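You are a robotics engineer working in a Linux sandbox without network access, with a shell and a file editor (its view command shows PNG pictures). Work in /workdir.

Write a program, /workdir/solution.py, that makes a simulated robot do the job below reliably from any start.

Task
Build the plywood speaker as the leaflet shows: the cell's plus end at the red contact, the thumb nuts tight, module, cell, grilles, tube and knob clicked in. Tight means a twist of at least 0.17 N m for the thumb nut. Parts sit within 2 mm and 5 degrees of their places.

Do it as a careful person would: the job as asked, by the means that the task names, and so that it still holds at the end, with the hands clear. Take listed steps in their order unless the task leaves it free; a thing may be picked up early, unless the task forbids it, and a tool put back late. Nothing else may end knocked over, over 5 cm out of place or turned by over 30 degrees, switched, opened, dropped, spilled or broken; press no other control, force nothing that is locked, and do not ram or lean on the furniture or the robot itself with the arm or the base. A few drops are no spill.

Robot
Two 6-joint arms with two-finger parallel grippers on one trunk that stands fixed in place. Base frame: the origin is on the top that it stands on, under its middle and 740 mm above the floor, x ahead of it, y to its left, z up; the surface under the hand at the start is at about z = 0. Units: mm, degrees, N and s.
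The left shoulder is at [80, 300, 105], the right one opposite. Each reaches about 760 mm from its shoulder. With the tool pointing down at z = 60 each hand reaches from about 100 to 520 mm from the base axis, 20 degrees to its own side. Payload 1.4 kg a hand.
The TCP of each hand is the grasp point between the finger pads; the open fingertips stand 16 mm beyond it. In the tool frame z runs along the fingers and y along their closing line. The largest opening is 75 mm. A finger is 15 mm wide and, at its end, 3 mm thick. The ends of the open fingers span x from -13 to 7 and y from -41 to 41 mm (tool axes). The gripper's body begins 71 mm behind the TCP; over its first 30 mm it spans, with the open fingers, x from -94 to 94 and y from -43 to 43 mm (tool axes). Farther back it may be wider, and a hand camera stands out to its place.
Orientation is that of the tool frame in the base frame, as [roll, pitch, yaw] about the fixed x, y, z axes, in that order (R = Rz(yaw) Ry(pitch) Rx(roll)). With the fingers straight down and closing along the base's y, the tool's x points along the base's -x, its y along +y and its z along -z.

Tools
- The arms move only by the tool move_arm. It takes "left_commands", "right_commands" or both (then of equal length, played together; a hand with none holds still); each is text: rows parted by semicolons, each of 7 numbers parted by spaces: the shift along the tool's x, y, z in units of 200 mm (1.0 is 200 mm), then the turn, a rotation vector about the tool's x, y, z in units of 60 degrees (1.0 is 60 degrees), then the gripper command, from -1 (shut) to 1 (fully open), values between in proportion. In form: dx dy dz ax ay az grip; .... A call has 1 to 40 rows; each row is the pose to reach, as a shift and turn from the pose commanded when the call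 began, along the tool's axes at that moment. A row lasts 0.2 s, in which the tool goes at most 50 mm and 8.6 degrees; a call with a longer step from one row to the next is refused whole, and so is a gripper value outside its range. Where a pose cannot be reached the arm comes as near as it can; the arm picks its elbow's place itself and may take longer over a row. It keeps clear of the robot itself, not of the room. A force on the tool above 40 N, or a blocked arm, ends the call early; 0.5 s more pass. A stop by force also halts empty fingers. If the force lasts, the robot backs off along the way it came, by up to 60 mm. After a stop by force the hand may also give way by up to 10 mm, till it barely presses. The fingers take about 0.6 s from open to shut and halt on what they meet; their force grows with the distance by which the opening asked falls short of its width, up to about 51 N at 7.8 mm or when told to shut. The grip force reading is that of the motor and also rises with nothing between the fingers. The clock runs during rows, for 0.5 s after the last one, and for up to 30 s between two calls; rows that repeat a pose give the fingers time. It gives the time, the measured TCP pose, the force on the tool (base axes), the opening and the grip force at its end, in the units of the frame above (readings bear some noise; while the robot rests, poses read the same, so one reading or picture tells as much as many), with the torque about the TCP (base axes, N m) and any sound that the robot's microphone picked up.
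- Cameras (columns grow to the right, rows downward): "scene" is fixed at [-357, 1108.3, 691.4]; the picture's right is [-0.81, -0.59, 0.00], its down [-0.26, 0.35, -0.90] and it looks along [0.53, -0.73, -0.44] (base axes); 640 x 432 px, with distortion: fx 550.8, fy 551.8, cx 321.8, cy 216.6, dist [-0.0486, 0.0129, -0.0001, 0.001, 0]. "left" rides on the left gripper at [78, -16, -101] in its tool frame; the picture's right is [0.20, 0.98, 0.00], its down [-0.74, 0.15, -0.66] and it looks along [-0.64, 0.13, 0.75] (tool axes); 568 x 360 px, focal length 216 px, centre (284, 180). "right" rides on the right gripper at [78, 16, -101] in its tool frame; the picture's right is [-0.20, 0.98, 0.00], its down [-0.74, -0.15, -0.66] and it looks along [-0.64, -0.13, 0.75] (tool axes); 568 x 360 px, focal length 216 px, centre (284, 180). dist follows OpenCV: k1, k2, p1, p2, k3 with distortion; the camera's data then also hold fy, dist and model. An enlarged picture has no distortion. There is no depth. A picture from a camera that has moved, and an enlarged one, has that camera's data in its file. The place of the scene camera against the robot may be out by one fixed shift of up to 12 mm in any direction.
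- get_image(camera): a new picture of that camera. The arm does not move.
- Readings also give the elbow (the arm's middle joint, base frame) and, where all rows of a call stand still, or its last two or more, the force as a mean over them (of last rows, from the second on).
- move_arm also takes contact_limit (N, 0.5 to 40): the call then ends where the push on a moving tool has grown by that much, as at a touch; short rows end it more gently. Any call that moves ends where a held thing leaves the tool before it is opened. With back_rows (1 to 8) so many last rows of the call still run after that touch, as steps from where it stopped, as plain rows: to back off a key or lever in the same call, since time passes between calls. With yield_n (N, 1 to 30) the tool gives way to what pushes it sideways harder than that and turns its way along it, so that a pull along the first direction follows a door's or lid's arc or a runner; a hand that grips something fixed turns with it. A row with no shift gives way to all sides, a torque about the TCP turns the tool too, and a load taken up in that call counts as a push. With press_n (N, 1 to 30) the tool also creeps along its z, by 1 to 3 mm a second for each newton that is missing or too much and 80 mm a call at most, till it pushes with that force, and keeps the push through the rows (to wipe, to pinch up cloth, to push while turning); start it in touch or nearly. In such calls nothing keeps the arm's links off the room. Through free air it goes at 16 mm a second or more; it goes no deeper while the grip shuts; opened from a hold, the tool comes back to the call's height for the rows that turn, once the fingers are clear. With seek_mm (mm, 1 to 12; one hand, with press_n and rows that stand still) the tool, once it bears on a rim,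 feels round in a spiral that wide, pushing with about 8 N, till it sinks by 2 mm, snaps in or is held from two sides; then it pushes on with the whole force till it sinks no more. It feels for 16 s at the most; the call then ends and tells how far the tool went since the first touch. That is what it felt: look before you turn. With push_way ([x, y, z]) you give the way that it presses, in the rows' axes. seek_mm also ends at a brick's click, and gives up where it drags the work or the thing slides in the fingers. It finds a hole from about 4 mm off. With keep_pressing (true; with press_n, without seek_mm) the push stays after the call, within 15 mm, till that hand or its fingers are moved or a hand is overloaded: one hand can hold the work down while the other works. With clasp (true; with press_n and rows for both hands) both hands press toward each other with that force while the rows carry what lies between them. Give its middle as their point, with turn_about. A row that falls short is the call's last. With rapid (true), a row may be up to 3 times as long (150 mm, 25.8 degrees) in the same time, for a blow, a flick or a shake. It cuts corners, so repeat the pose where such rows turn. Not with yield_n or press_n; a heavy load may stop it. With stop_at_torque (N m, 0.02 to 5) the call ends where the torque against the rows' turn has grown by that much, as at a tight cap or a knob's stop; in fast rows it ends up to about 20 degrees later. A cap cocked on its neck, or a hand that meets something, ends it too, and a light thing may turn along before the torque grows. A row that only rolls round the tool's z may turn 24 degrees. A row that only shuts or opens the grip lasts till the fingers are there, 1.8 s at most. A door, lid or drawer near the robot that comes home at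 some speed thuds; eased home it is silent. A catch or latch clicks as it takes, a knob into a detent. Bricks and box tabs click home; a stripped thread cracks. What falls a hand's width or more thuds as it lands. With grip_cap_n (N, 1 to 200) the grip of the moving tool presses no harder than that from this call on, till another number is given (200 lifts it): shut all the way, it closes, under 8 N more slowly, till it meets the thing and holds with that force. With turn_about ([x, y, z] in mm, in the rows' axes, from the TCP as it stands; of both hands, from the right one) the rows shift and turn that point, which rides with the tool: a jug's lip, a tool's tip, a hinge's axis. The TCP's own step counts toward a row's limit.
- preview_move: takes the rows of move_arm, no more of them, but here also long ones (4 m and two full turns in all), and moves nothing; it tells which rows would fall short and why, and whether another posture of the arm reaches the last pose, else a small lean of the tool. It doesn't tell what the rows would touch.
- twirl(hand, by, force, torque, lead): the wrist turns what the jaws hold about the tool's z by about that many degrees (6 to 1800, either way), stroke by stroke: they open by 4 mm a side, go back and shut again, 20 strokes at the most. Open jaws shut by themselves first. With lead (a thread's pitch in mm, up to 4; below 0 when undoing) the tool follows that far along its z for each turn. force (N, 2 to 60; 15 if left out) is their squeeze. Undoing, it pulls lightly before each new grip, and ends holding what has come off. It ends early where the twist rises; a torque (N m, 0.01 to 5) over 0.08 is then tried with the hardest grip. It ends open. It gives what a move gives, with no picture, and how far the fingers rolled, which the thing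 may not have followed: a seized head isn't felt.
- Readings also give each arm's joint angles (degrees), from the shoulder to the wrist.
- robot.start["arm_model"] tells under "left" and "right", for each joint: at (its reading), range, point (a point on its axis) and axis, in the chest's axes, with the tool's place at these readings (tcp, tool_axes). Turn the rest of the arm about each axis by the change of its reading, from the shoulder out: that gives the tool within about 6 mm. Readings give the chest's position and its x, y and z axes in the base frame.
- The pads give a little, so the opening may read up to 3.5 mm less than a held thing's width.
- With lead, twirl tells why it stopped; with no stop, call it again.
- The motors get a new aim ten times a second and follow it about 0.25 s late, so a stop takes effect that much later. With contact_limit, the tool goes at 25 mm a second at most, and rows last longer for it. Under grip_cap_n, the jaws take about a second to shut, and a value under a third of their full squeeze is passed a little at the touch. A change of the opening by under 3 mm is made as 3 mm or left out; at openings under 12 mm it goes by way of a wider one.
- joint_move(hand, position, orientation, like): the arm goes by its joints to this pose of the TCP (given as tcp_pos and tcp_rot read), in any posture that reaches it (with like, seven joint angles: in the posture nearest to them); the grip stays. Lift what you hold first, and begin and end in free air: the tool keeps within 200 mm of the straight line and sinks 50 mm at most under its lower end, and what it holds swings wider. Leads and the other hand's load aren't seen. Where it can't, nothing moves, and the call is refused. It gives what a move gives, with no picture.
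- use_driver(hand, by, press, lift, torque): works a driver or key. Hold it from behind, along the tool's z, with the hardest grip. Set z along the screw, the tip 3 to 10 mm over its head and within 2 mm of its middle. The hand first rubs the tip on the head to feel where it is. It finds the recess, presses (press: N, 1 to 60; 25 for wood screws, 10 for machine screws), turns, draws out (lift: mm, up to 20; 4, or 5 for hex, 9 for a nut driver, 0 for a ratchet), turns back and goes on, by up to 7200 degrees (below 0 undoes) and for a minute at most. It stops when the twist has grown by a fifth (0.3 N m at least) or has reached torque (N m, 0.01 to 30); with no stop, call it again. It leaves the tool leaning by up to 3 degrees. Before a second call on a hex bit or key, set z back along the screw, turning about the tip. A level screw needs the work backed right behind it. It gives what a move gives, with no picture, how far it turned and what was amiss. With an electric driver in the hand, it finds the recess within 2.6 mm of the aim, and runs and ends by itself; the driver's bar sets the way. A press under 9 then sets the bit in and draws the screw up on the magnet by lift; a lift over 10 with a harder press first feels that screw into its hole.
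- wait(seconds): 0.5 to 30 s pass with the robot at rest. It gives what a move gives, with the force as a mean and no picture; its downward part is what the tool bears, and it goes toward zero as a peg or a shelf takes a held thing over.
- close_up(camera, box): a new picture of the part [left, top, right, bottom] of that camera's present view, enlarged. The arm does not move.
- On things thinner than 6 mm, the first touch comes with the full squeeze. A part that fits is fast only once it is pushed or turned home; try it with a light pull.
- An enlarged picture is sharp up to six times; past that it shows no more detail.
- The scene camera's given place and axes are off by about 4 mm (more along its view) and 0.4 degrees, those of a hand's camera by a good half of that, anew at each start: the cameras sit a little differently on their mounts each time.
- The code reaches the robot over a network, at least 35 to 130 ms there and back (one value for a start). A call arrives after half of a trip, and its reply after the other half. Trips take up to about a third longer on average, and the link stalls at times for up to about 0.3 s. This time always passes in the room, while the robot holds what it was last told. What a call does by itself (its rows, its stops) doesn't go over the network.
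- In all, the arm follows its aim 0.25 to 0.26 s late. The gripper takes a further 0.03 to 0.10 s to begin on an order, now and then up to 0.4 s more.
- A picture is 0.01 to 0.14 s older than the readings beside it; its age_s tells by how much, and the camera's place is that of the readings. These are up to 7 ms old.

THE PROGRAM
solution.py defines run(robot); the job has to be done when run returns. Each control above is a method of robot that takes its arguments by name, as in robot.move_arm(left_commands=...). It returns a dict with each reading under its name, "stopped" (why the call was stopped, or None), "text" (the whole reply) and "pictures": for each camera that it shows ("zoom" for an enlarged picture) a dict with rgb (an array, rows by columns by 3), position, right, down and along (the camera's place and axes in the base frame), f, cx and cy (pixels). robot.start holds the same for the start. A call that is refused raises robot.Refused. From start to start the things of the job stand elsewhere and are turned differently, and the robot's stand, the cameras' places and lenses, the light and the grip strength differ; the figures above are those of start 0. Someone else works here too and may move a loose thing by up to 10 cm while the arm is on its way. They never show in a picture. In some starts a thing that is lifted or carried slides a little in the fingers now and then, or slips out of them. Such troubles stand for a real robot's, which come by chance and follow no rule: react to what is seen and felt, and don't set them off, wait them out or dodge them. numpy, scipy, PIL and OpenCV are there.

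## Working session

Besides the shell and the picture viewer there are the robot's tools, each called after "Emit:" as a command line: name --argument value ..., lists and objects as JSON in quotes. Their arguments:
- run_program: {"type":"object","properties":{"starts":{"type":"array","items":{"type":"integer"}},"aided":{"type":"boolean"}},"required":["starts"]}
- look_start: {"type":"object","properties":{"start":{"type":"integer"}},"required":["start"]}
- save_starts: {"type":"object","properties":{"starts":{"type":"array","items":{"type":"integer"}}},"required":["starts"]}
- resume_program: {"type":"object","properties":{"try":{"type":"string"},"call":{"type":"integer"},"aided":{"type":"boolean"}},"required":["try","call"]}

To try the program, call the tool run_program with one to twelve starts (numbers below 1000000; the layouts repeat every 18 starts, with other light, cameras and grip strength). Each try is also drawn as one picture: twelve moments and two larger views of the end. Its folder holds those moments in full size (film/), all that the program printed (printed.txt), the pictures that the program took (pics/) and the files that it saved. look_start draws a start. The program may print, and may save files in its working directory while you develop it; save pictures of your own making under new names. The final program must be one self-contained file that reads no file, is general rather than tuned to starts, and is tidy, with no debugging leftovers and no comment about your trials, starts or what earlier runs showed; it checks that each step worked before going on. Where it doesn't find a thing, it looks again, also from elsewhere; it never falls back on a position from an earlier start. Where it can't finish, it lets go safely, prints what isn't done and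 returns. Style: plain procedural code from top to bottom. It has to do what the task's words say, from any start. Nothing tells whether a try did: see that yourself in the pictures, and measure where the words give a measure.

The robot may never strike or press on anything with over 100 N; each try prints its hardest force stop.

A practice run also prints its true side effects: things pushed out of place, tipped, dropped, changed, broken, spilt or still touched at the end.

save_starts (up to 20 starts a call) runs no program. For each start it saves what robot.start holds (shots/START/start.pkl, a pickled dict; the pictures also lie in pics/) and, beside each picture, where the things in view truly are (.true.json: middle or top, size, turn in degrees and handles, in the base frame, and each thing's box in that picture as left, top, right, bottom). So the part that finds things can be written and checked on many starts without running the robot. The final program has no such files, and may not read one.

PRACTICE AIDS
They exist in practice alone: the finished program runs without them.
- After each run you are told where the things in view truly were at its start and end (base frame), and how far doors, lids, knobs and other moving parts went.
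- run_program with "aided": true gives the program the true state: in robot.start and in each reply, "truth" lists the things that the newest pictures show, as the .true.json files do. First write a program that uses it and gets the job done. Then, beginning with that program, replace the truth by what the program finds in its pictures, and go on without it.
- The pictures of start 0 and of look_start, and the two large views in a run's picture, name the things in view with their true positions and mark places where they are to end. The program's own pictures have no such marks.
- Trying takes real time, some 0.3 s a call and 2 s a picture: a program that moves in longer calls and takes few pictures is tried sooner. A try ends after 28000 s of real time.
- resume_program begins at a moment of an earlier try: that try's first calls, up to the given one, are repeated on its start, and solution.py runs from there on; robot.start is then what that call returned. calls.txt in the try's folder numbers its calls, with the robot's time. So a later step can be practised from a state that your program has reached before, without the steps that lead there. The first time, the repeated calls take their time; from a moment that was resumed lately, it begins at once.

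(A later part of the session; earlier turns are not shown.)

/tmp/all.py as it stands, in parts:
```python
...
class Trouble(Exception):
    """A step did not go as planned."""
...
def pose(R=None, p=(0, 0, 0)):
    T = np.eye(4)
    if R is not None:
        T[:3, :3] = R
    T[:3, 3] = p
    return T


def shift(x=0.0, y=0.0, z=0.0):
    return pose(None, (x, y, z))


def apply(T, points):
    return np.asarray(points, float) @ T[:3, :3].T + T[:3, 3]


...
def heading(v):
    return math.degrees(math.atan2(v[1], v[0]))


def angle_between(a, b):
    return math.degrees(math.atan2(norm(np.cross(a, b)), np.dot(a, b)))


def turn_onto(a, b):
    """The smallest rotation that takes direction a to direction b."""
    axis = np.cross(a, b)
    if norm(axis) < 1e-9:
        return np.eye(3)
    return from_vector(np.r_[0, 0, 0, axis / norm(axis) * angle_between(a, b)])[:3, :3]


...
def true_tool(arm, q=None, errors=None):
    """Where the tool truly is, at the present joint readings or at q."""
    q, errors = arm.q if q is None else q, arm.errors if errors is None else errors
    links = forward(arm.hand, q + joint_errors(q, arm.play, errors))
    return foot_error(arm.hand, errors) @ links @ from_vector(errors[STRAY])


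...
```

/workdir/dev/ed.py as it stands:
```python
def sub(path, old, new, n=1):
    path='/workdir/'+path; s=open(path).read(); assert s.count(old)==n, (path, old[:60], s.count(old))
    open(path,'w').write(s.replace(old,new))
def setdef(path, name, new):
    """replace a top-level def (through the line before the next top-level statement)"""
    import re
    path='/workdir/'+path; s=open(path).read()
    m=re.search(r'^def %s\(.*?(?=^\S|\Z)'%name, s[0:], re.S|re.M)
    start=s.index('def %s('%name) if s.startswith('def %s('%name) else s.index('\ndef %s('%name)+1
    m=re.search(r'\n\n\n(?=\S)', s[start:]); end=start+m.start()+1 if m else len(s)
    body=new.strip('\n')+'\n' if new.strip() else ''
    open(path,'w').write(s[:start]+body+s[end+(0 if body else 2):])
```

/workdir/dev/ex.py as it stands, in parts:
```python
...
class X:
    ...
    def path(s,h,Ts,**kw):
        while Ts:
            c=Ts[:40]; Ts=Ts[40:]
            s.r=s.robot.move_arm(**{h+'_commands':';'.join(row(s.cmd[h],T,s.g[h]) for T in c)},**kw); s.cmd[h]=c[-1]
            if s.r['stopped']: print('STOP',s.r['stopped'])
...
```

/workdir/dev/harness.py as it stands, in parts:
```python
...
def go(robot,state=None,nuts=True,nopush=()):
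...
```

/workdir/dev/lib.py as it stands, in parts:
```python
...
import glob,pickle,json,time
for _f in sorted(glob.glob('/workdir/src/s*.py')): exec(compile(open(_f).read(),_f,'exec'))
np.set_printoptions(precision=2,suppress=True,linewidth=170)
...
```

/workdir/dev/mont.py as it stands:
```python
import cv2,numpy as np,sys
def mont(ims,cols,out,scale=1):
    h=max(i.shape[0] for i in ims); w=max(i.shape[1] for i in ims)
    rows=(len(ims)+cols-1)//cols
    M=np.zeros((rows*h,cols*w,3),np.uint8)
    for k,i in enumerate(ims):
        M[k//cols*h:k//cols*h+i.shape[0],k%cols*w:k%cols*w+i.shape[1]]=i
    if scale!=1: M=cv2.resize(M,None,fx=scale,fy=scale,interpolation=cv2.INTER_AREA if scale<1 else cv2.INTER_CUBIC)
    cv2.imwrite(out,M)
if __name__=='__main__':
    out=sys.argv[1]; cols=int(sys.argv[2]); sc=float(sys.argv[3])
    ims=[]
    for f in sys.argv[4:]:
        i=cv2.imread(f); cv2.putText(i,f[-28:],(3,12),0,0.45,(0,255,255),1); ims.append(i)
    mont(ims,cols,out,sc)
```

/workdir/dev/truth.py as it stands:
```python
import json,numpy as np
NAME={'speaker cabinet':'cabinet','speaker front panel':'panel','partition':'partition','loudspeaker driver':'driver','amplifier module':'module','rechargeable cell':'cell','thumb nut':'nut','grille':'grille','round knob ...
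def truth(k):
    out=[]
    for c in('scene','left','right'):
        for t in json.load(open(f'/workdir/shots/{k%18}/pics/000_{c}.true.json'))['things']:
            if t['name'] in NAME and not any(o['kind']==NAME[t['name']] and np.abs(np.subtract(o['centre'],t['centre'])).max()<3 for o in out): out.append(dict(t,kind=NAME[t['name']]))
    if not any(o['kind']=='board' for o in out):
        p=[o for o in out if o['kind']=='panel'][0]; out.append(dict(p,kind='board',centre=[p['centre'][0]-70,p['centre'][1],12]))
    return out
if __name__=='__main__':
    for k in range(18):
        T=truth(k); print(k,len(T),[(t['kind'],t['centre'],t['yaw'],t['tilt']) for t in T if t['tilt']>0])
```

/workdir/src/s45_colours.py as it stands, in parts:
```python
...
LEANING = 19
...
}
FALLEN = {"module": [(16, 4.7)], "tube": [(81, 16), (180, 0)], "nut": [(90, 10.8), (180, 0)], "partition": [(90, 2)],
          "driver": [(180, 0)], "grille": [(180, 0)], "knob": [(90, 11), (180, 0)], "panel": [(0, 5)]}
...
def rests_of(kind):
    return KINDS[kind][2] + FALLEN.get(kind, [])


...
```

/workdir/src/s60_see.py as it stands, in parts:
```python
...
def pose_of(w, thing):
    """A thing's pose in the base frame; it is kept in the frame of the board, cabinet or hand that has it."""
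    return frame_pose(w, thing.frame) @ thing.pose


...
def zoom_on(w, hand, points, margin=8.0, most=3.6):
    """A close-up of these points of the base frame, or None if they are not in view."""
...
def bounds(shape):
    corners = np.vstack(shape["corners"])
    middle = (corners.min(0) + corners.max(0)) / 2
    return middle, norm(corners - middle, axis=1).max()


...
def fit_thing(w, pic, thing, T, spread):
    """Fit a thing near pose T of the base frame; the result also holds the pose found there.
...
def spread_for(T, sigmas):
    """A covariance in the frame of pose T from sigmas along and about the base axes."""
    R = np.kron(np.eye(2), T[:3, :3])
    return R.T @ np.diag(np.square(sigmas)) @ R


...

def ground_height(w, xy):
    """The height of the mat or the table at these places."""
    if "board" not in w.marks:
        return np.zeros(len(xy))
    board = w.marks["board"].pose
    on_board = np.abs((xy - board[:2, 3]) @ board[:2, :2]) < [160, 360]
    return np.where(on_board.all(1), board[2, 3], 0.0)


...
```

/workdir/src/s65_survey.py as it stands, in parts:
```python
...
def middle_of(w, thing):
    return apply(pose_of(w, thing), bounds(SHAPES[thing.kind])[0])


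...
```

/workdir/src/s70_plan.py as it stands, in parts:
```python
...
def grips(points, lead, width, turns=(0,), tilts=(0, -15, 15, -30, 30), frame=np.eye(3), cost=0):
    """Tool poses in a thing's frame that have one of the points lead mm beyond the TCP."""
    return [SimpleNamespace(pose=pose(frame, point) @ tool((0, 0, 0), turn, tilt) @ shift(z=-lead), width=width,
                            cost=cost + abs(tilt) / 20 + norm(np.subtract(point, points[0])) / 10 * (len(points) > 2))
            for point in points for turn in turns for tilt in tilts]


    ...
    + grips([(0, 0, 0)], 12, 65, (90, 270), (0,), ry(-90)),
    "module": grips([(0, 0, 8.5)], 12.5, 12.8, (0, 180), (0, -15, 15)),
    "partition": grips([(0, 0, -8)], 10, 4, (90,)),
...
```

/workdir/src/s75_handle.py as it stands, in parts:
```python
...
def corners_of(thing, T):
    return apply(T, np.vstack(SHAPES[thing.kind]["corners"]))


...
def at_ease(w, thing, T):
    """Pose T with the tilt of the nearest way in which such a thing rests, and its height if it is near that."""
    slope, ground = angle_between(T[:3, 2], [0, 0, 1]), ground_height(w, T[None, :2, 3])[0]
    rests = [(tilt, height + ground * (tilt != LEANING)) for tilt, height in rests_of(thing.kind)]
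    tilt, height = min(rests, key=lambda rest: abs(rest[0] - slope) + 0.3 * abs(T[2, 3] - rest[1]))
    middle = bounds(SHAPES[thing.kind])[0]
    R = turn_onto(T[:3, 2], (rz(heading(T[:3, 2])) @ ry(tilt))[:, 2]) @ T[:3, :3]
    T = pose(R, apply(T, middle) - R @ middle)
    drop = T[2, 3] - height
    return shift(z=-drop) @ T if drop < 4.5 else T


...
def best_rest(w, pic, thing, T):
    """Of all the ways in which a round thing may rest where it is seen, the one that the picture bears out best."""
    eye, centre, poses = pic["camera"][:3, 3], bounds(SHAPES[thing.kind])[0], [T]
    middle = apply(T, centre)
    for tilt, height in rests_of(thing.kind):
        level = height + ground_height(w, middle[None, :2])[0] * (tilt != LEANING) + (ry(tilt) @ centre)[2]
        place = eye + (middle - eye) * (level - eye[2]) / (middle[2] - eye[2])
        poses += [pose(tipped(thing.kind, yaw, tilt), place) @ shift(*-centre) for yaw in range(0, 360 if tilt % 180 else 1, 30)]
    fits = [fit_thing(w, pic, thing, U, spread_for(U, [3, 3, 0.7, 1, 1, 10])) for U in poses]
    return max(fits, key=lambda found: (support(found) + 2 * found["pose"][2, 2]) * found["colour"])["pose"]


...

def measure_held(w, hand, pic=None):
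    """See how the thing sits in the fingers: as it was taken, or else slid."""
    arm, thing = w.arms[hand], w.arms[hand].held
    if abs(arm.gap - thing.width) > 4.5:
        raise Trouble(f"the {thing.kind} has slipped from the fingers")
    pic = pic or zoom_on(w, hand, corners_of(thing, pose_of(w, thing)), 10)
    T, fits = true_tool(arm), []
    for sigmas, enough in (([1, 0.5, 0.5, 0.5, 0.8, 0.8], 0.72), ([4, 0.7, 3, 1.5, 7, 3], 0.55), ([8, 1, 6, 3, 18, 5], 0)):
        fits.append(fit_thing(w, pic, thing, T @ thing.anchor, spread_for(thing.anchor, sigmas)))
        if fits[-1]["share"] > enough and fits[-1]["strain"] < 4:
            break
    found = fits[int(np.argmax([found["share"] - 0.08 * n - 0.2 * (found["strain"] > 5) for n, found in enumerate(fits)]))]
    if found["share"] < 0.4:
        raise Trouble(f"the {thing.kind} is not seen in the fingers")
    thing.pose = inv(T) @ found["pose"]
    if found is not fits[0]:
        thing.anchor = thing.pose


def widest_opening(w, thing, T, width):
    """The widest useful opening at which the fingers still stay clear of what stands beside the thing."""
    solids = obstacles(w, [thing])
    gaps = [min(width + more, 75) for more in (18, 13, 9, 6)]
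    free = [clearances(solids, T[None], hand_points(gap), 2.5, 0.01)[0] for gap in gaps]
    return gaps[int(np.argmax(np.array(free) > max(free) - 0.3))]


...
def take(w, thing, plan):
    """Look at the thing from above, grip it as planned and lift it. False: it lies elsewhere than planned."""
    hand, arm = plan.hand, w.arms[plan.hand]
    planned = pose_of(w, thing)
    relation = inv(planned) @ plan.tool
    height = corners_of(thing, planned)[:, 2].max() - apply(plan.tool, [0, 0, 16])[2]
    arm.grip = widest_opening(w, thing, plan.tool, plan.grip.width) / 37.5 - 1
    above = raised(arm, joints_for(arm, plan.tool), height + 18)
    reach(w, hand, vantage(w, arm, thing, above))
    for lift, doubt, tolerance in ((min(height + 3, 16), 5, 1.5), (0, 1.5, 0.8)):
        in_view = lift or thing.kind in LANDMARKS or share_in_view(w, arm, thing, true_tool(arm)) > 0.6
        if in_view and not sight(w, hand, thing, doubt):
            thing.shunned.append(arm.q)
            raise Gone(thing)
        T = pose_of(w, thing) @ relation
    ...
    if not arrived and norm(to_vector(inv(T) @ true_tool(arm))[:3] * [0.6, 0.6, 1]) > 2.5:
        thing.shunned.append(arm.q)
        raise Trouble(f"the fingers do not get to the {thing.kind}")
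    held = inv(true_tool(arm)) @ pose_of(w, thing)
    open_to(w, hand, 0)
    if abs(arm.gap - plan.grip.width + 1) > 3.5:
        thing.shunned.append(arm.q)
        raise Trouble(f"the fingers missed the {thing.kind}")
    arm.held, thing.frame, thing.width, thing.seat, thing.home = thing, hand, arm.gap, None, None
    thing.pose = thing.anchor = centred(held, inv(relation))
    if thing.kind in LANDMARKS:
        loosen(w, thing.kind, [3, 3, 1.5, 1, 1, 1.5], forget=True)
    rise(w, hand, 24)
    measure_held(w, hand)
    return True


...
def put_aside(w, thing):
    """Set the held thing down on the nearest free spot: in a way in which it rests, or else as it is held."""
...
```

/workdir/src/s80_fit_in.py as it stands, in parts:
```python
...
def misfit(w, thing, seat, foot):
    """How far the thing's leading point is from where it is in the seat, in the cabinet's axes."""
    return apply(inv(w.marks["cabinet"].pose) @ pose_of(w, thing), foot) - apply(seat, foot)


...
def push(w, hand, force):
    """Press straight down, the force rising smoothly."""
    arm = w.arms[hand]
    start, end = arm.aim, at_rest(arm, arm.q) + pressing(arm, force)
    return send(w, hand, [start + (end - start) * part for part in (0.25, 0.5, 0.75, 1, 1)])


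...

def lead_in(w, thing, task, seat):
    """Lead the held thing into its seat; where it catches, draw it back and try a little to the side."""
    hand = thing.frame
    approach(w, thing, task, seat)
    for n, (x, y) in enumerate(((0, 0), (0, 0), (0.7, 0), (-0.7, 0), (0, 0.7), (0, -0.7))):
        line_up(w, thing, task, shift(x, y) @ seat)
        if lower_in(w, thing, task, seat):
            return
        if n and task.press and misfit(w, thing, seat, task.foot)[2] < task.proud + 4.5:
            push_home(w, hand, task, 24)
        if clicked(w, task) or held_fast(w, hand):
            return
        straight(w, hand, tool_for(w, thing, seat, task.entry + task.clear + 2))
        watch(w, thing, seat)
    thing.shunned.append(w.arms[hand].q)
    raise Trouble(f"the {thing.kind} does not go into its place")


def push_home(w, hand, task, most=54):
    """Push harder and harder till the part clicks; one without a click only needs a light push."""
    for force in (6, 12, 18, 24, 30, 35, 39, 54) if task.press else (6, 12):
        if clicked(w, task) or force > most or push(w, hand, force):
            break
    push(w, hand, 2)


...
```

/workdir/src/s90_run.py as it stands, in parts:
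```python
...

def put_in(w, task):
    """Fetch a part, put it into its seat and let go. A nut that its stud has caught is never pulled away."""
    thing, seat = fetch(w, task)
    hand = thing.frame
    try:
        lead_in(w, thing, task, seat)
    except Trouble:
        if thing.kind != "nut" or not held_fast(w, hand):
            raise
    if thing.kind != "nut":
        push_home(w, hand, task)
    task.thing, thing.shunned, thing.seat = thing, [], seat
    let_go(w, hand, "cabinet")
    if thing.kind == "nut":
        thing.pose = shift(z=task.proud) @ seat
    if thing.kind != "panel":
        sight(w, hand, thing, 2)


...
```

View /workdir/v/a.png

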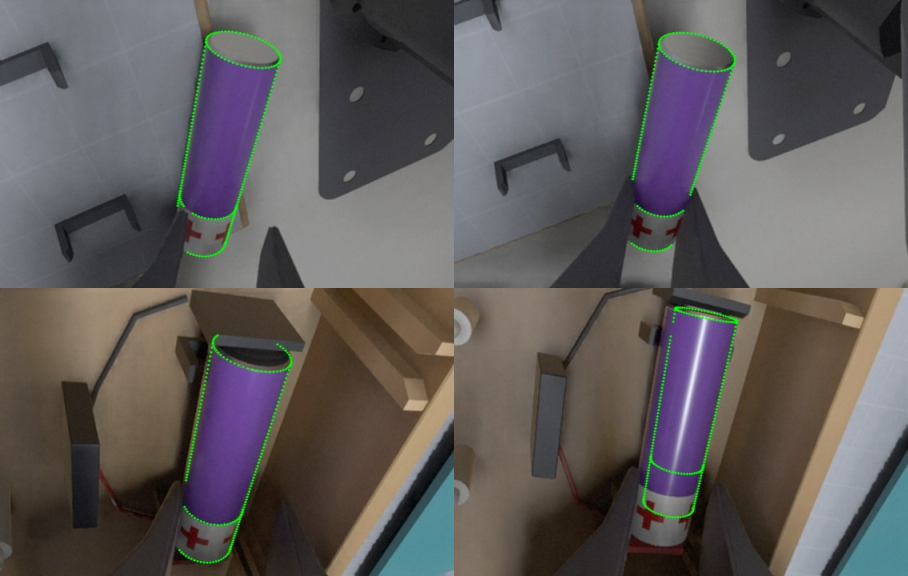

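```bash
cd /workdir && sed -n 215,247p src/s60_see.py && sed -n 60,145p src/s70_plan.py
```

```text
    if main == "wood":
        blot(pic, unseen, apply(w.marks["board"].pose, frame_points(158, 358, -4, 4)), 8)
    if main == "dark":
        bars = [(x, y + side, z) for x in range(-48, 49, 4) for y in (200, 260) for side in (-4, 4) for z in (2, 9)]
        blot(pic, unseen, apply(w.marks["board"].pose, bars), 4)
    maps = masked_maps(pic, shape, unseen)
    from_main = cv2.distanceTransform((cv2.blur(maps[main], (5, 5)) < 0.5).astype(np.uint8), cv2.DIST_L2, 3)
    grid = ground_grid(w, (60, 620, -560, 600), 3 if radius < 25 else 4)
    grid = grid[apply(inv(w.marks["board"].pose), grid)[:, 0] < 225]
    ways = np.array([rz(a)[:, 0] for a in range(0, 360, 30)])
    results = []
    for tilt, height in rests:
        places = grid * [1, 1, tilt != LEANING] + [0, 0, height]
        centres = apply(inv(pic["camera"]), places + [0, 0, (tipped(kind, 0, tilt) @ middle)[2]])
        gaps = look_up(pic, from_main, centres) * centres[:, 2] / pic["f"]
        places = places[(gaps >= 0) & (gaps < 12) & (centres[:, 2] > 0)]
        turn = 360 if tilt % 180 else KINDS[kind][1]
        for yaw in np.arange(0, max(turn, 1), 15 if turn < 360 or tilt != LEANING else 45) if len(places) else ():
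            R = tipped(kind, yaw, tilt)
            match, shown, full = colour_votes(pic, shape, maps, R, places)
            scores = match / np.maximum(shown, 0.8 * np.maximum(full, 1))
            top = np.flatnonzero(scores > 0.6)
            outline = apply(inv(pic["camera"]), places[top, None] + np.vstack(shape["corners"])[::2] @ R.T)
            outmost = np.argmax(outline / outline[..., 2:] @ ways.T, axis=1)
            halo = np.take_along_axis(outline, outmost[..., None], axis=1) + 4 * ways
            scores = scores[top] - 0.6 * look_up(pic, maps[main], halo).clip(0, 1).mean(1)
            results += [(scores[k], pose(R, places[top[k]])) for k in np.argsort(-scores)[:40] if scores[k] > 0.55]
    best = []
    for score, T in sorted(results, key=lambda result: -result[0]):
        rivals = [U for _, U in best if norm(U[:2, 3] - T[:2, 3]) < radius]
        if len(best) < 8 and len(rivals) < 2 and all(norm(to_vector(inv(U) @ T)[3:]) > 17 for U in rivals):
            best.append((score, T))
    return [T for _, T in best]
def ways_to_grip(w, thing, places, lift, keys=None):
    """For each hand and grip that suit the thing at one of these poses: the cost and the tool's pose."""
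    solids, ways = obstacles(w, [thing]), {}
    poses = (np.array(places)[:, None] @ alike(thing.kind)).reshape(-1, 4, 4)
    for hand, k in keys or itertools.product(SIDE, range(len(GRIPS[thing.kind]))):
        grip = GRIPS[thing.kind][k]
        cost, T = best_pose(w.arms[hand], solids, poses @ grip.pose, grip.width + 4, lift, thing.shunned)
        if cost < np.inf:
            ways[hand, k] = (cost + grip.cost, T)
    return ways


def way_to_put(w, thing, places, lift):
    """The cost, and the pose to give the thing in the hand, for putting it at one of these poses."""
    arm = w.arms[thing.frame]
    poses = (np.array(places)[:, None] @ alike(thing.kind)).reshape(-1, 4, 4) @ inv(thing.pose)
    cost, T = best_pose(arm, obstacles(w), poses, arm.gap + 7, lift, thing.shunned)
    return cost, None if T is None else T @ thing.pose


def free_gap(solids, kind, T):
    """How far a thing at pose T stays from all that stands higher than the mat."""
    shape = SHAPES[kind]
    points = np.vstack([shape["points"][::2]] + shape["corners"])
    placed = apply(T, points)
    lowest = placed[:, 2].min()
    points = np.vstack([placed, np.c_[placed[:, :2], np.full(len(placed), lowest + 3)]]) - T[:3, 3]
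    tall = [solid for solid in solids if solid[1][2] > lowest + 3]
    return clearances(tall, shift(*T[:3, 3])[None], points, 30, 0)[0]


def resting_places(w, thing, near, rest):
    """Free spots on the mat where the thing may be set down between two grips, the nearest first."""
    board, solids = w.marks["board"].pose, obstacles(w, [thing])
    tilt, height = rest
    if thing.kind == "cabinet":
        spots, yaws, least = np.mgrid[-150:-89:20, -80:81:40], range(0, 360, 15), 8
    else:
        spots, yaws, least = np.mgrid[-120:121:30, -315:316:35], range(0, 360, 45) if tilt or KINDS[thing.kind][1] else (0,), 16
    spots = sorted(spots.reshape(2, -1).T, key=lambda spot: norm(apply(board, [*spot, 0])[:2] - near[:2]))
    for x, y in spots:
        for yaw in yaws:
            T = board @ pose(tipped(thing.kind, yaw, tilt), (x, y, height))
            if free_gap(solids, thing.kind, T) > least:
                yield T


def swayed(kind, T):
    """Poses near T from which the thing settles to T when it is let go."""
    corners, tilts = np.vstack(SHAPES[kind]["corners"]), SWAY.get(kind, ())
    poses = [pose(rz(a) @ ry(tilt) @ rz(-a) @ T[:3, :3], T[:3, 3]) for a in range(0, 360, 30) for tilt in tilts]
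    return [T] + [shift(z=apply(T, corners)[:, 2].min() - apply(U, corners)[:, 2].min()) @ U for U in poses]


def plan_move(w, thing, goals, lift):
    """The hand, grip and tool pose for taking a thing, and the poses of a stop on its way if it needs one."""
    here, rests = pose_of(w, thing), mat_rests(thing.kind)
    takes = ways_to_grip(w, thing, [here], 12)
    puts = ways_to_grip(w, thing, goals, lift)
    if not takes:
        raise Gone(thing)
    if not puts:
        raise Trouble(f"no grip reaches the {thing.kind}'s place")
    plans = [(takes[key][0] + puts[key][0], key, None) for key in takes if key in puts]
    if min([plan[0] for plan in plans], default=np.inf) > 14:
        for stop in itertools.islice(resting_places(w, thing, (here[:3, 3] + goals[0][:3, 3]) / 2, rests[0]), 150):
            second = min([way[0] + puts[key][0] for key, way in ways_to_grip(w, thing, [stop], 12, puts).items()], default=0)
            if second:
                stops = swayed(thing.kind, stop)
                plans += [(takes[key][0] + way[0] + second + 10, key, stops)
                          for key, way in ways_to_grip(w, thing, stops, 12, takes).items()]
            if len({id(plan[2]) for plan in plans}) > 12:
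                break
    slope = angle_between(here[:3, 2], [0, 0, 1])
    for rest in sorted(rest for rest in rests if rest[0] < slope + 15) if not plans else ():
        for stop in itertools.islice(resting_places(w, thing, np.array([280, np.clip(here[1, 3], -200, 200)]), rest), 32):
            ways = ways_to_grip(w, thing, swayed(thing.kind, stop), 12, takes)
            onward = ways_to_grip(w, thing, [stop], 12) if ways else {}
            rest_of_way = min([way[0] + 20 * GRIPS[thing.kind][key[1]].cost for key, way in onward.items()], default=999)
            plans += [(takes[key][0] + way[0] + rest_of_way, key, swayed(thing.kind, stop)) for key, way in ways.items()]
        if plans:
            break
    if not plans:
        raise Trouble(f"no way to take the {thing.kind} to its place")
    cost, key, stops = min(plans, key=lambda plan: plan[0])
    return SimpleNamespace(hand=key[0], grip=GRIPS[thing.kind][key[1]], tool=takes[key][1], stops=stops, cost=cost)
```

```bash
cd /workdir/dev && export OMP_NUM_THREADS=1 && cat > /tmp/t.py <<'E'
import sys; sys.path.insert(0,'/workdir/dev')
from lib import *
def fp(gap):
    P=[]
    for z in np.arange(16,-6,-1.):
        back=np.interp(-z,[-16,6],[-4.5,-22.9]); th=np.interp(-z,[-16,11.1],[2.9,7.7])
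        P+=[(x,s*(gap/2+y),z) for x in np.linspace(back,7,20) for s in(-1,1) for y in (0,th/2,th)]
    return np.array(P)
def gapto(P):
    d=np.maximum(np.maximum(np.array([-21.7,4.4,0])-P,P-[-10.7,14.3,8.8]),0); a=norm(d,axis=1).min()
    r=np.maximum(np.hypot(P[:,0]-13.8,P[:,1]-8.9)-3.3,0); b=np.hypot(r,np.maximum(P[:,2]-12.1,0)).min()
    return round(a,1),round(b,1),round(P[:,2].min(),1)
for turn in(0,180):
  for tilt in(0,-15,15):
    print(turn,tilt,[ (x,gapto(np.vstack([apply(grips([(x,0,8.5)],12.5,12.8,(turn,),(tilt,))[0].pose,fp(g)) for g in(12.8,18,24)]))) for x in(-2,-1,0,1)])
E
python /tmp/t.py | sed 's/np.float64//g'
```

```text
0 0 [(-2, ((1.7), (1.6), (5.0))), (-1, ((2.7), (1.0), (5.0))), (0, ((3.7), (0.1), (5.0))), (1, ((4.7), (0.0), (5.0)))]
0 -15 [(-2, ((1.0), (0.0), (4.0))), (-1, ((2.0), (0.0), (4.0))), (0, ((3.0), (0.0), (4.0))), (1, ((4.0), (0.0), (4.0)))]
0 15 [(-2, ((1.3), (4.2), (3.3))), (-1, ((2.3), (3.2), (3.3))), (0, ((3.3), (2.3), (3.3))), (1, ((4.2), (1.5), (3.3)))]
180 0 [(-2, ((0.9), (5.5), (5.0))), (-1, ((1.6), (4.5), (5.0))), (0, ((2.3), (3.5), (5.0))), (1, ((3.1), (2.5), (5.0)))]
180 -15 [(-2, ((0.0), (4.8), (4.0))), (-1, ((0.0), (3.8), (4.0))), (0, ((0.4), (2.8), (4.0))), (1, ((0.9), (1.8), (4.0)))]
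180 15 [(-2, ((2.1), (4.1), (3.3))), (-1, ((3.0), (3.2), (3.3))), (0, ((3.9), (2.2), (3.3))), (1, ((4.8), (1.3), (3.3)))]
```

```bash
cd /workdir/dev && export OMP_NUM_THREADS=1 && cat > /tmp/e.py <<'E'
import sys; sys.path.insert(0,'/workdir/dev')
from ed import *
S='/workdir/src/'
sub(S+'s70_plan.py','''"module": grips([(0, 0, 8.5)], 12.5, 12.8, (0, 180), (0, -15, 15)),''','''"module": grips([(-1.5, 0, 8.5)], 12.5, 12.8, (0,), (0, 15)) + grips([(1, 0, 8.5)], 12.5, 12.8, (180,), (0, -13, 15)),''')
sub(S+'s45_colours.py','"module": [(16, 4.7)]','"module": [(0, 2), (16, 4.7)]')
sub(S+'s75_handle.py','''    arm.grip = widest_opening(w, thing, plan.tool, plan.grip.width) / 37.5 - 1''','''    arm.grip = widest_opening(w, thing, plan.tool, 23 if thing.kind == "module" else plan.grip.width) / 37.5 - 1''')
import glob
gf=[p for p in glob.glob(S+'*.py') if 'def ground_height' in open(p).read()][0]; print(gf)
setdef(gf,'ground_height','''def ground_height(w, xy, tilt=0):
    """The height of the mat or the table at these places, for a thing at this tilt; NaN where it cannot rest so."""
    if "board" not in w.marks:
        return np.zeros(len(xy))
    board = w.marks["board"].pose
    beyond = (np.abs((xy - board[:2, 3]) @ board[:2, :2]) - [160, 360]).max(1)
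    if tilt == LEANING:
        return np.where(np.abs(beyond - 5) < 25, 0.0, np.nan)
    return np.where(beyond < 0, board[2, 3], 0.0)
''')
sub(S+'s60_see.py','''        places = grid * [1, 1, tilt != LEANING] + [0, 0, height]
''','''        places = np.c_[grid[:, :2], ground_height(w, grid[:, :2], tilt) + height]
        places = places[np.isfinite(places[:, 2])]
''')
setdef(S+'s75_handle.py','at_ease','''def rests_at(w, kind, place):
    """The tilts at which such a thing can rest at this place, each with the height that it has then."""
    rests = [(tilt, height + ground_height(w, place[None, :2], tilt)[0]) for tilt, height in rests_of(kind)]
    return [rest for rest in rests if np.isfinite(rest[1])]


def at_ease(w, thing, T):
    """Pose T with the tilt of the nearest way in which such a thing rests, and its height if it is near that."""
    slope = angle_between(T[:3, 2], [0, 0, 1])
    tilt, height = min(rests_at(w, thing.kind, T[:3, 3]), key=lambda rest: abs(rest[0] - slope) + 0.3 * abs(T[2, 3] - rest[1]))
    middle = bounds(SHAPES[thing.kind])[0]
    R = turn_onto(T[:3, 2], (rz(heading(T[:3, 2])) @ ry(tilt))[:, 2]) @ T[:3, :3]
    T = pose(R, apply(T, middle) - R @ middle)
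    drop = T[2, 3] - height
    return shift(z=-drop) @ T if drop < 4.5 else T
''')
sub(S+'s75_handle.py','''    for tilt, height in rests_of(thing.kind):
        level = height + ground_height(w, middle[None, :2])[0] * (tilt != LEANING) + (ry(tilt) @ centre)[2]
''','''    for tilt, height in rests_at(w, thing.kind, middle):
        level = height + (ry(tilt) @ centre)[2]
''')
setdef(S+'s75_handle.py','measure_held','''def measure_held(w, hand, pic=None):
    """See how the thing sits in the fingers: as it was taken, slid down, or else shifted and turned in any way."""
    arm, thing = w.arms[hand], w.arms[hand].held
    if abs(arm.gap - thing.width) > 4.5:
        raise Trouble(f"the {thing.kind} has slipped from the fingers")
    pic = pic or zoom_on(w, hand, corners_of(thing, pose_of(w, thing)), 10)
    T, fits = true_tool(arm), []
    down = np.r_[-T[2, :3] * [1, 0, 1] @ thing.anchor[:3, :3], 0, 0, 0]
    for slide, sigmas, penalty, enough in ((0, [thing.play, 0.5, 0.5, 0.5, 0.8, 0.8], 0, 0.72),
                                           (4, [thing.play, 0.5, 0.5, 0.5, 2, 0.8], 0.04, 0.7),
                                           (0, [4, 0.7, 3, 1.5, 7, 3], 0.09, 0.55), (0, [8, 1, 6, 3, 18, 5], 0.16, 0)):
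        spread = spread_for(thing.anchor, sigmas) + np.outer(down, down) * 0.4 * slide ** 2
        found = fit_thing(w, pic, thing, T @ thing.anchor @ shift(*down[:3] * slide), spread)
        fits.append((found["share"] - penalty - min(0.008 * found["strain"] ** 2, 0.2), found))
        if found["share"] > enough and found["strain"] < 2.3 + 1.7 * (len(fits) > 1):
            break
    found = max(fits, key=lambda entry: entry[0])[1]
    if found["share"] < 0.4:
        raise Trouble(f"the {thing.kind} is not seen in the fingers")
    thing.pose = inv(T) @ found["pose"]
    if found is not fits[0][1]:
        thing.anchor = thing.pose
    elif thing.play > 0.6:
        thing.anchor = shift(x=thing.pose[0, 3] - thing.anchor[0, 3]) @ thing.anchor
    thing.play = 0.6
''')
sub(S+'s75_handle.py','''    arm.held, thing.frame, thing.width, thing.seat, thing.home = thing, hand, arm.gap, None, None
''','''    arm.held, thing.frame, thing.width, thing.play, thing.seat, thing.home = thing, hand, arm.gap, 1.0, None, None
''')
E
python /tmp/e.py && cat t_plan.py | head -20; grep -n "ground_grid" -A8 ../src/*.py | grep -A8 "def ground_grid" | cut -d- -f3-
```

```text
../src/s60_see.py:187:def ground_grid(w, area, step):
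    places = np.mgrid[area[0]:area[1]:step, area[2]:area[3]:step].reshape(2, -1).T
    return np.c_[places, ground_height(w, places)]


def scan_large(w, pics, kind):
    """The pose at which these pictures together best show the board's, cabinet's or panel's colours."""
    shape, height = SHAPES[kind], KINDS[kind.replace("speaker", "cabinet")][2][0][1]
240, 280), 10)Traceback (most recent call last):
  File "/tmp/e.py", line 4, in <module>
    sub(S+'s70_plan.py','''"module": grips([(0, 0, 8.5)], 12.5, 12.8, (0, 180), (0, -15, 15)),''','''"module": grips([(-1.5, 0, 8.5)], 12.5, 12.8, (0,), (0, 15)) + grips([(1, 0, 8.5)], 12.5, 12.8, (180,), (0, -13, 15)),''')
    ~~~^^^^^^^^^^^^^^^^^^^^^^^^^^^^^^^^^^^^^^^^^^^^^^^^^^^^^^^^^^^^^^^^^^^^^^^^^^^^^^^^^^^^^^^^^^^^^^^^^^^^^^^^^^^^^^^^^^^^^^^^^^^^^^^^^^^^^^^^^^^^^^^^^^^^^^^^^^^^^^^^^^^^^^^^^^^^^^^^^^^^^^^^^^^^^^^^^^^^^^^^^^^^^^^^^^^^^^^^
  File "/workdir/dev/ed.py", line 2, in sub
    path='/workdir/'+path; s=open(path).read(); assert s.count(old)==n, (path, old[:60], s.count(old))
                             ~~~~^^^^^^
FileNotFoundError: [Errno 2] No such file or directory: '/workdir//workdir/src/s70_plan.py'
```

```bash
cd /workdir/dev && export OMP_NUM_THREADS=1 && sed -i "s#^S=.*#S='src/'#; s#glob.glob(S+'\*.py') if 'def ground_height' in open(p).read()\]\[0\]#glob.glob('/workdir/src/*.py') if 'def ground_height' in open(p).read()][0][9:]#" /tmp/e.py && cat >> /tmp/e.py <<'E'
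sub(S+'s80_fit_in.py','''def lead_in(w, thing, task, seat):''','''def feel_depth(w, thing, task, seat):
    """A small thing that bears higher than it can lies further along the line of sight than it seems."""
    arm, excess = w.arms[thing.frame], misfit(w, thing, seat, task.foot)[2] - task.entry
    if thing.kind in ROUND and 1.5 < excess < 8:
        ray = thing.pose[:3, 3] - arm.mount[:3, 3]
        thing.pose = thing.anchor = shift(*ray * excess / -(true_tool(arm)[2, :3] @ ray)) @ thing.pose


def lead_in(w, thing, task, seat):''')
sub(S+'s80_fit_in.py','''            return
        if n and task.press and misfit''','''            return
        feel_depth(w, thing, task, seat)
        if n and task.press and misfit''')
sub(S+'s80_fit_in.py','''    thing.shunned.append(w.arms[hand].q)
    raise Trouble(f"the {thing.kind} does not go into its place")''','''    thing.shunned.append(w.arms[hand].q)
    if thing.kind in ROUND:
        put_aside(w, thing)
    raise Trouble(f"the {thing.kind} does not go into its place")''')
sub(S+'s90_run.py','''        push_home(w, hand, task)
    task.thing''','''        push_home(w, hand, task, 54 if held_square(w, thing) else 12)
    task.thing''')
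sub(S+'s90_run.py','''def put_in(w, task):''','''def held_square(w, thing):
    """Whether the fingers stand upright over the thing's middle, so that a hard push does not tip it."""
    T = true_tool(w.arms[thing.frame])
    return angle_between(T[:3, 2], [0, 0, -1]) < 17 and norm((middle_of(w, thing) - apply(T, [0, 0, 11]))[:2]) < 10


def put_in(w, task):''')
E
python /tmp/e.py && cat t_plan.py | head -20; ls /tmp/ws*.pkl; grep -n "NaN\|ground_height" ../src/*.py | cut -c1-140
```

```text
src/s60_see.py
from lib import *
from truth import truth
import sys
def world(k):
    st=pickle.load(open(f'/workdir/shots/{k}/start.pkl','rb')); w=new_world(SimpleNamespace(start=st)); TR=truth(k); w.surveyed=True
    for t in TR:
        kind=t['kind']; c=np.array(t['centre'],float)
        if kind=='board': add_landmark(w,kind,pose(None,[c[0],c[1],11]))
        elif kind in LANDMARKS: add_landmark(w,kind,pose(rz(t['yaw']),[c[0],c[1],26 if kind=='panel' else 71]))
    B=w.marks['board'].pose
    for kind,hs in dict(module=[(-110,205)],tube=[(10,-205)],partition=[(0,200),(0,260)],nut=[(-115,-200),(-60,-255),(-60,-200)]).items():
        for h in hs:
            c=apply(B,[*h,0])
            if sum(t['kind']==kind for t in TR)<KINDS[kind][0] and all(norm(c[:2]-t['centre'][:2])>25 for t in TR): TR.append(dict(kind=kind,centre=[c[0],c[1],dict(module=39,tube=26,partition=34,nut=19)[kind]],yaw=-90,tilt=0))
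    for t in TR:
        kind=t['kind']; c=np.array(t['centre'],float)
        if kind in LANDMARKS: continue
        R=rz(t['yaw'])@ry(90 if kind=='cell' else t['tilt']); th=new_thing(kind)
        set_pose(w,th,pose(R,c-R@bounds(SHAPES[kind])[0]+[0,0,.3]),'board'); w.things.append(th)
    return w
/tmp/ws0.pkl
/tmp/ws1.pkl
/tmp/ws12.pkl
/tmp/ws13.pkl
/tmp/ws15.pkl
/tmp/ws16.pkl
/tmp/ws17.pkl
/tmp/ws19.pkl
/tmp/ws2.pkl
/tmp/ws21.pkl
/tmp/ws24.pkl
/tmp/ws25.pkl
/tmp/ws26.pkl
/tmp/ws3.pkl
/tmp/ws30.pkl
/tmp/ws32.pkl
/tmp/ws33.pkl
/tmp/ws5.pkl
/tmp/ws6.pkl
/tmp/ws7.pkl
/tmp/ws8.pkl
../src/s60_see.py:134:def ground_height(w, xy, tilt=0):
../src/s60_see.py:135:    """The height of the mat or the table at these places, for a thing at this tilt; NaN where it cannot rest so."""
../src/s60_see.py:191:    return np.c_[places, ground_height(w, places)]
../src/s60_see.py:229:        places = np.c_[grid[:, :2], ground_height(w, grid[:, :2], tilt) + height]
../src/s75_handle.py:15:    rests = [(tilt, height + ground_height(w, place[None, :2], tilt)[0]) for tilt, height in rests_of(kind)]
```

```bash
cd /workdir/dev && export OMP_NUM_THREADS=1 && (timeout 560 python t_plan.py 0 1 2 3 4 5 6 7 8 > /tmp/p1.txt 2>&1 & timeout 560 python t_plan.py 9 10 11 12 13 14 15 16 17 > /tmp/p2.txt 2>&1; wait); cat /tmp/p1.txt /tmp/p2.txt | cut -c1-200 | head -40
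```

```text
0 (240,88) caL1 ceL6 moL1 paL2 paL1 paL3 nuL5 nuL14 nuL6 nuR1 drL3 drL25* grR4 grR13 tuL5 knR4  5s
1 (190,8) caL0 ceL35* moL6 paL3 paL2 paR3 nuR5 nuR5 nuR12 nuR0 drL4 drL1 grR1 grR4 tuR2 knR1  19s
2 (190,13) caR0 ceL4 moL1 paL3 paL2 paL3 nuR5 nuR9 nuR6 nuR0 drL4 drL24* grR1 grR4 tuR2 knR1  6s
3 (240,6) caR0 ceL16* moL6 paL5 paL2 paR5 nuR5 nuR8 nuR0 nuR0 drL6 drL37* grR1 grR7 tuR3 knR2  17s
4 (240,8) caR0 ceL2 moL6 paL4 paL2 paR5 nuR6 nuR8 nuR0 nuR0 drL5 drL1 grR1 grR4 tuR3 knR2  4s
5 (240,63) caL1 ceL3 moL1 paL3 paL1 paL3 nuL2 nuL8 nuR0 nuR1 drL4 drL2 grR2 grR7 tuR4 knR3  4s
6 (240,-42) caR1 ceL13* moL6 paL5 paL3 paR3 nuR3 nuR5 nuR0 nuR0 drL14* drL21* grR1 grR3 tuR2 knR1  14s
7 (240,8) caL12* ceL2 moL6 paL4 paL2 paR5 nuR6 nuR8 nuR0 nuR0 drL5 drL1 grR1 grR7 tuR3 knR2  5s
8 (190,28) caL14* ceL7 moL1 paL3 paL1 paL2 nuR9 nuR10 nuR0 nuR0 drL3 drL1 grR1 grR6 tuR3  6s
9 (240,38) caL1 ceL15 moL1 paL3 paL2 paL3 nuR8 nuR12 nuR7 nuR1 drL4 drL2 grR1 grR7 tuR4 knR2  12s
10 (190,28) caL0 moL1 paL3 paL1 paL2 nuR9 nuL7 nuR6 nuR0 drL3 drL1 grR1 grR5 tuR3 knR2  3s
11 (240,8) caR0 ceL6 moL6 paL4 paL2 paR5 nuR6 nuR8 nuR0 nuR0 drL5 drL1 grR1 grR5 tuR3 knR2  4s
12 (240,13) caL2 ceL6 moL1 paL4 paL2 paL4 nuR5 nuR10 nuR0 nuR0 drL5 drL25* grR1 grR5 tuR3 knR2  5s
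13 (190,23) caR0 ceL4 moL1 paL3 paL2 paL3 nuR8 nuR9 nuR0 nuR0 drL4 drL1 grR1 grR4 tuR3 knR2  5s
14 (240,8) caL4 ceL13* moL6 paL4 paL2 paR5 nuR5 nuR8 nuR0 nuR0 drL5 drL3 grR1 grR4 tuR3 knR2  9s
15 (190,23) caR0 ceL34 moL1 paL3 paL2 paL3 nuR10 nuR9 nuR0 nuR1 drL4 drL1 grR1 grR6 tuR3 knR2  11s
16 (240,8) caR1 ceL2 moL6 paL4 paL2 paR5 nuR5 nuR8 nuR0 nuR0 drL5 drL3 grR1 grR4 tuR3 knR2  4s
17 (190,8) caL1 ceL4 moL1 paL3 paL2 paL3 nuR5 nuR5 nuR1 nuR0 drL4 drL1 grR1 grR4 tuR2 knR1  5s
```

```bash
cd /workdir
cat > solution.py <<'E'
import sys; sys.path.insert(0,'/workdir/dev')
from harness import *
def run(robot): go(robot)
E
cp -r src /workdir/dev/src_042; df -h /workdir | tail -1
```

```text
/dev/vda        252G  6.4G   75G   8% /
```

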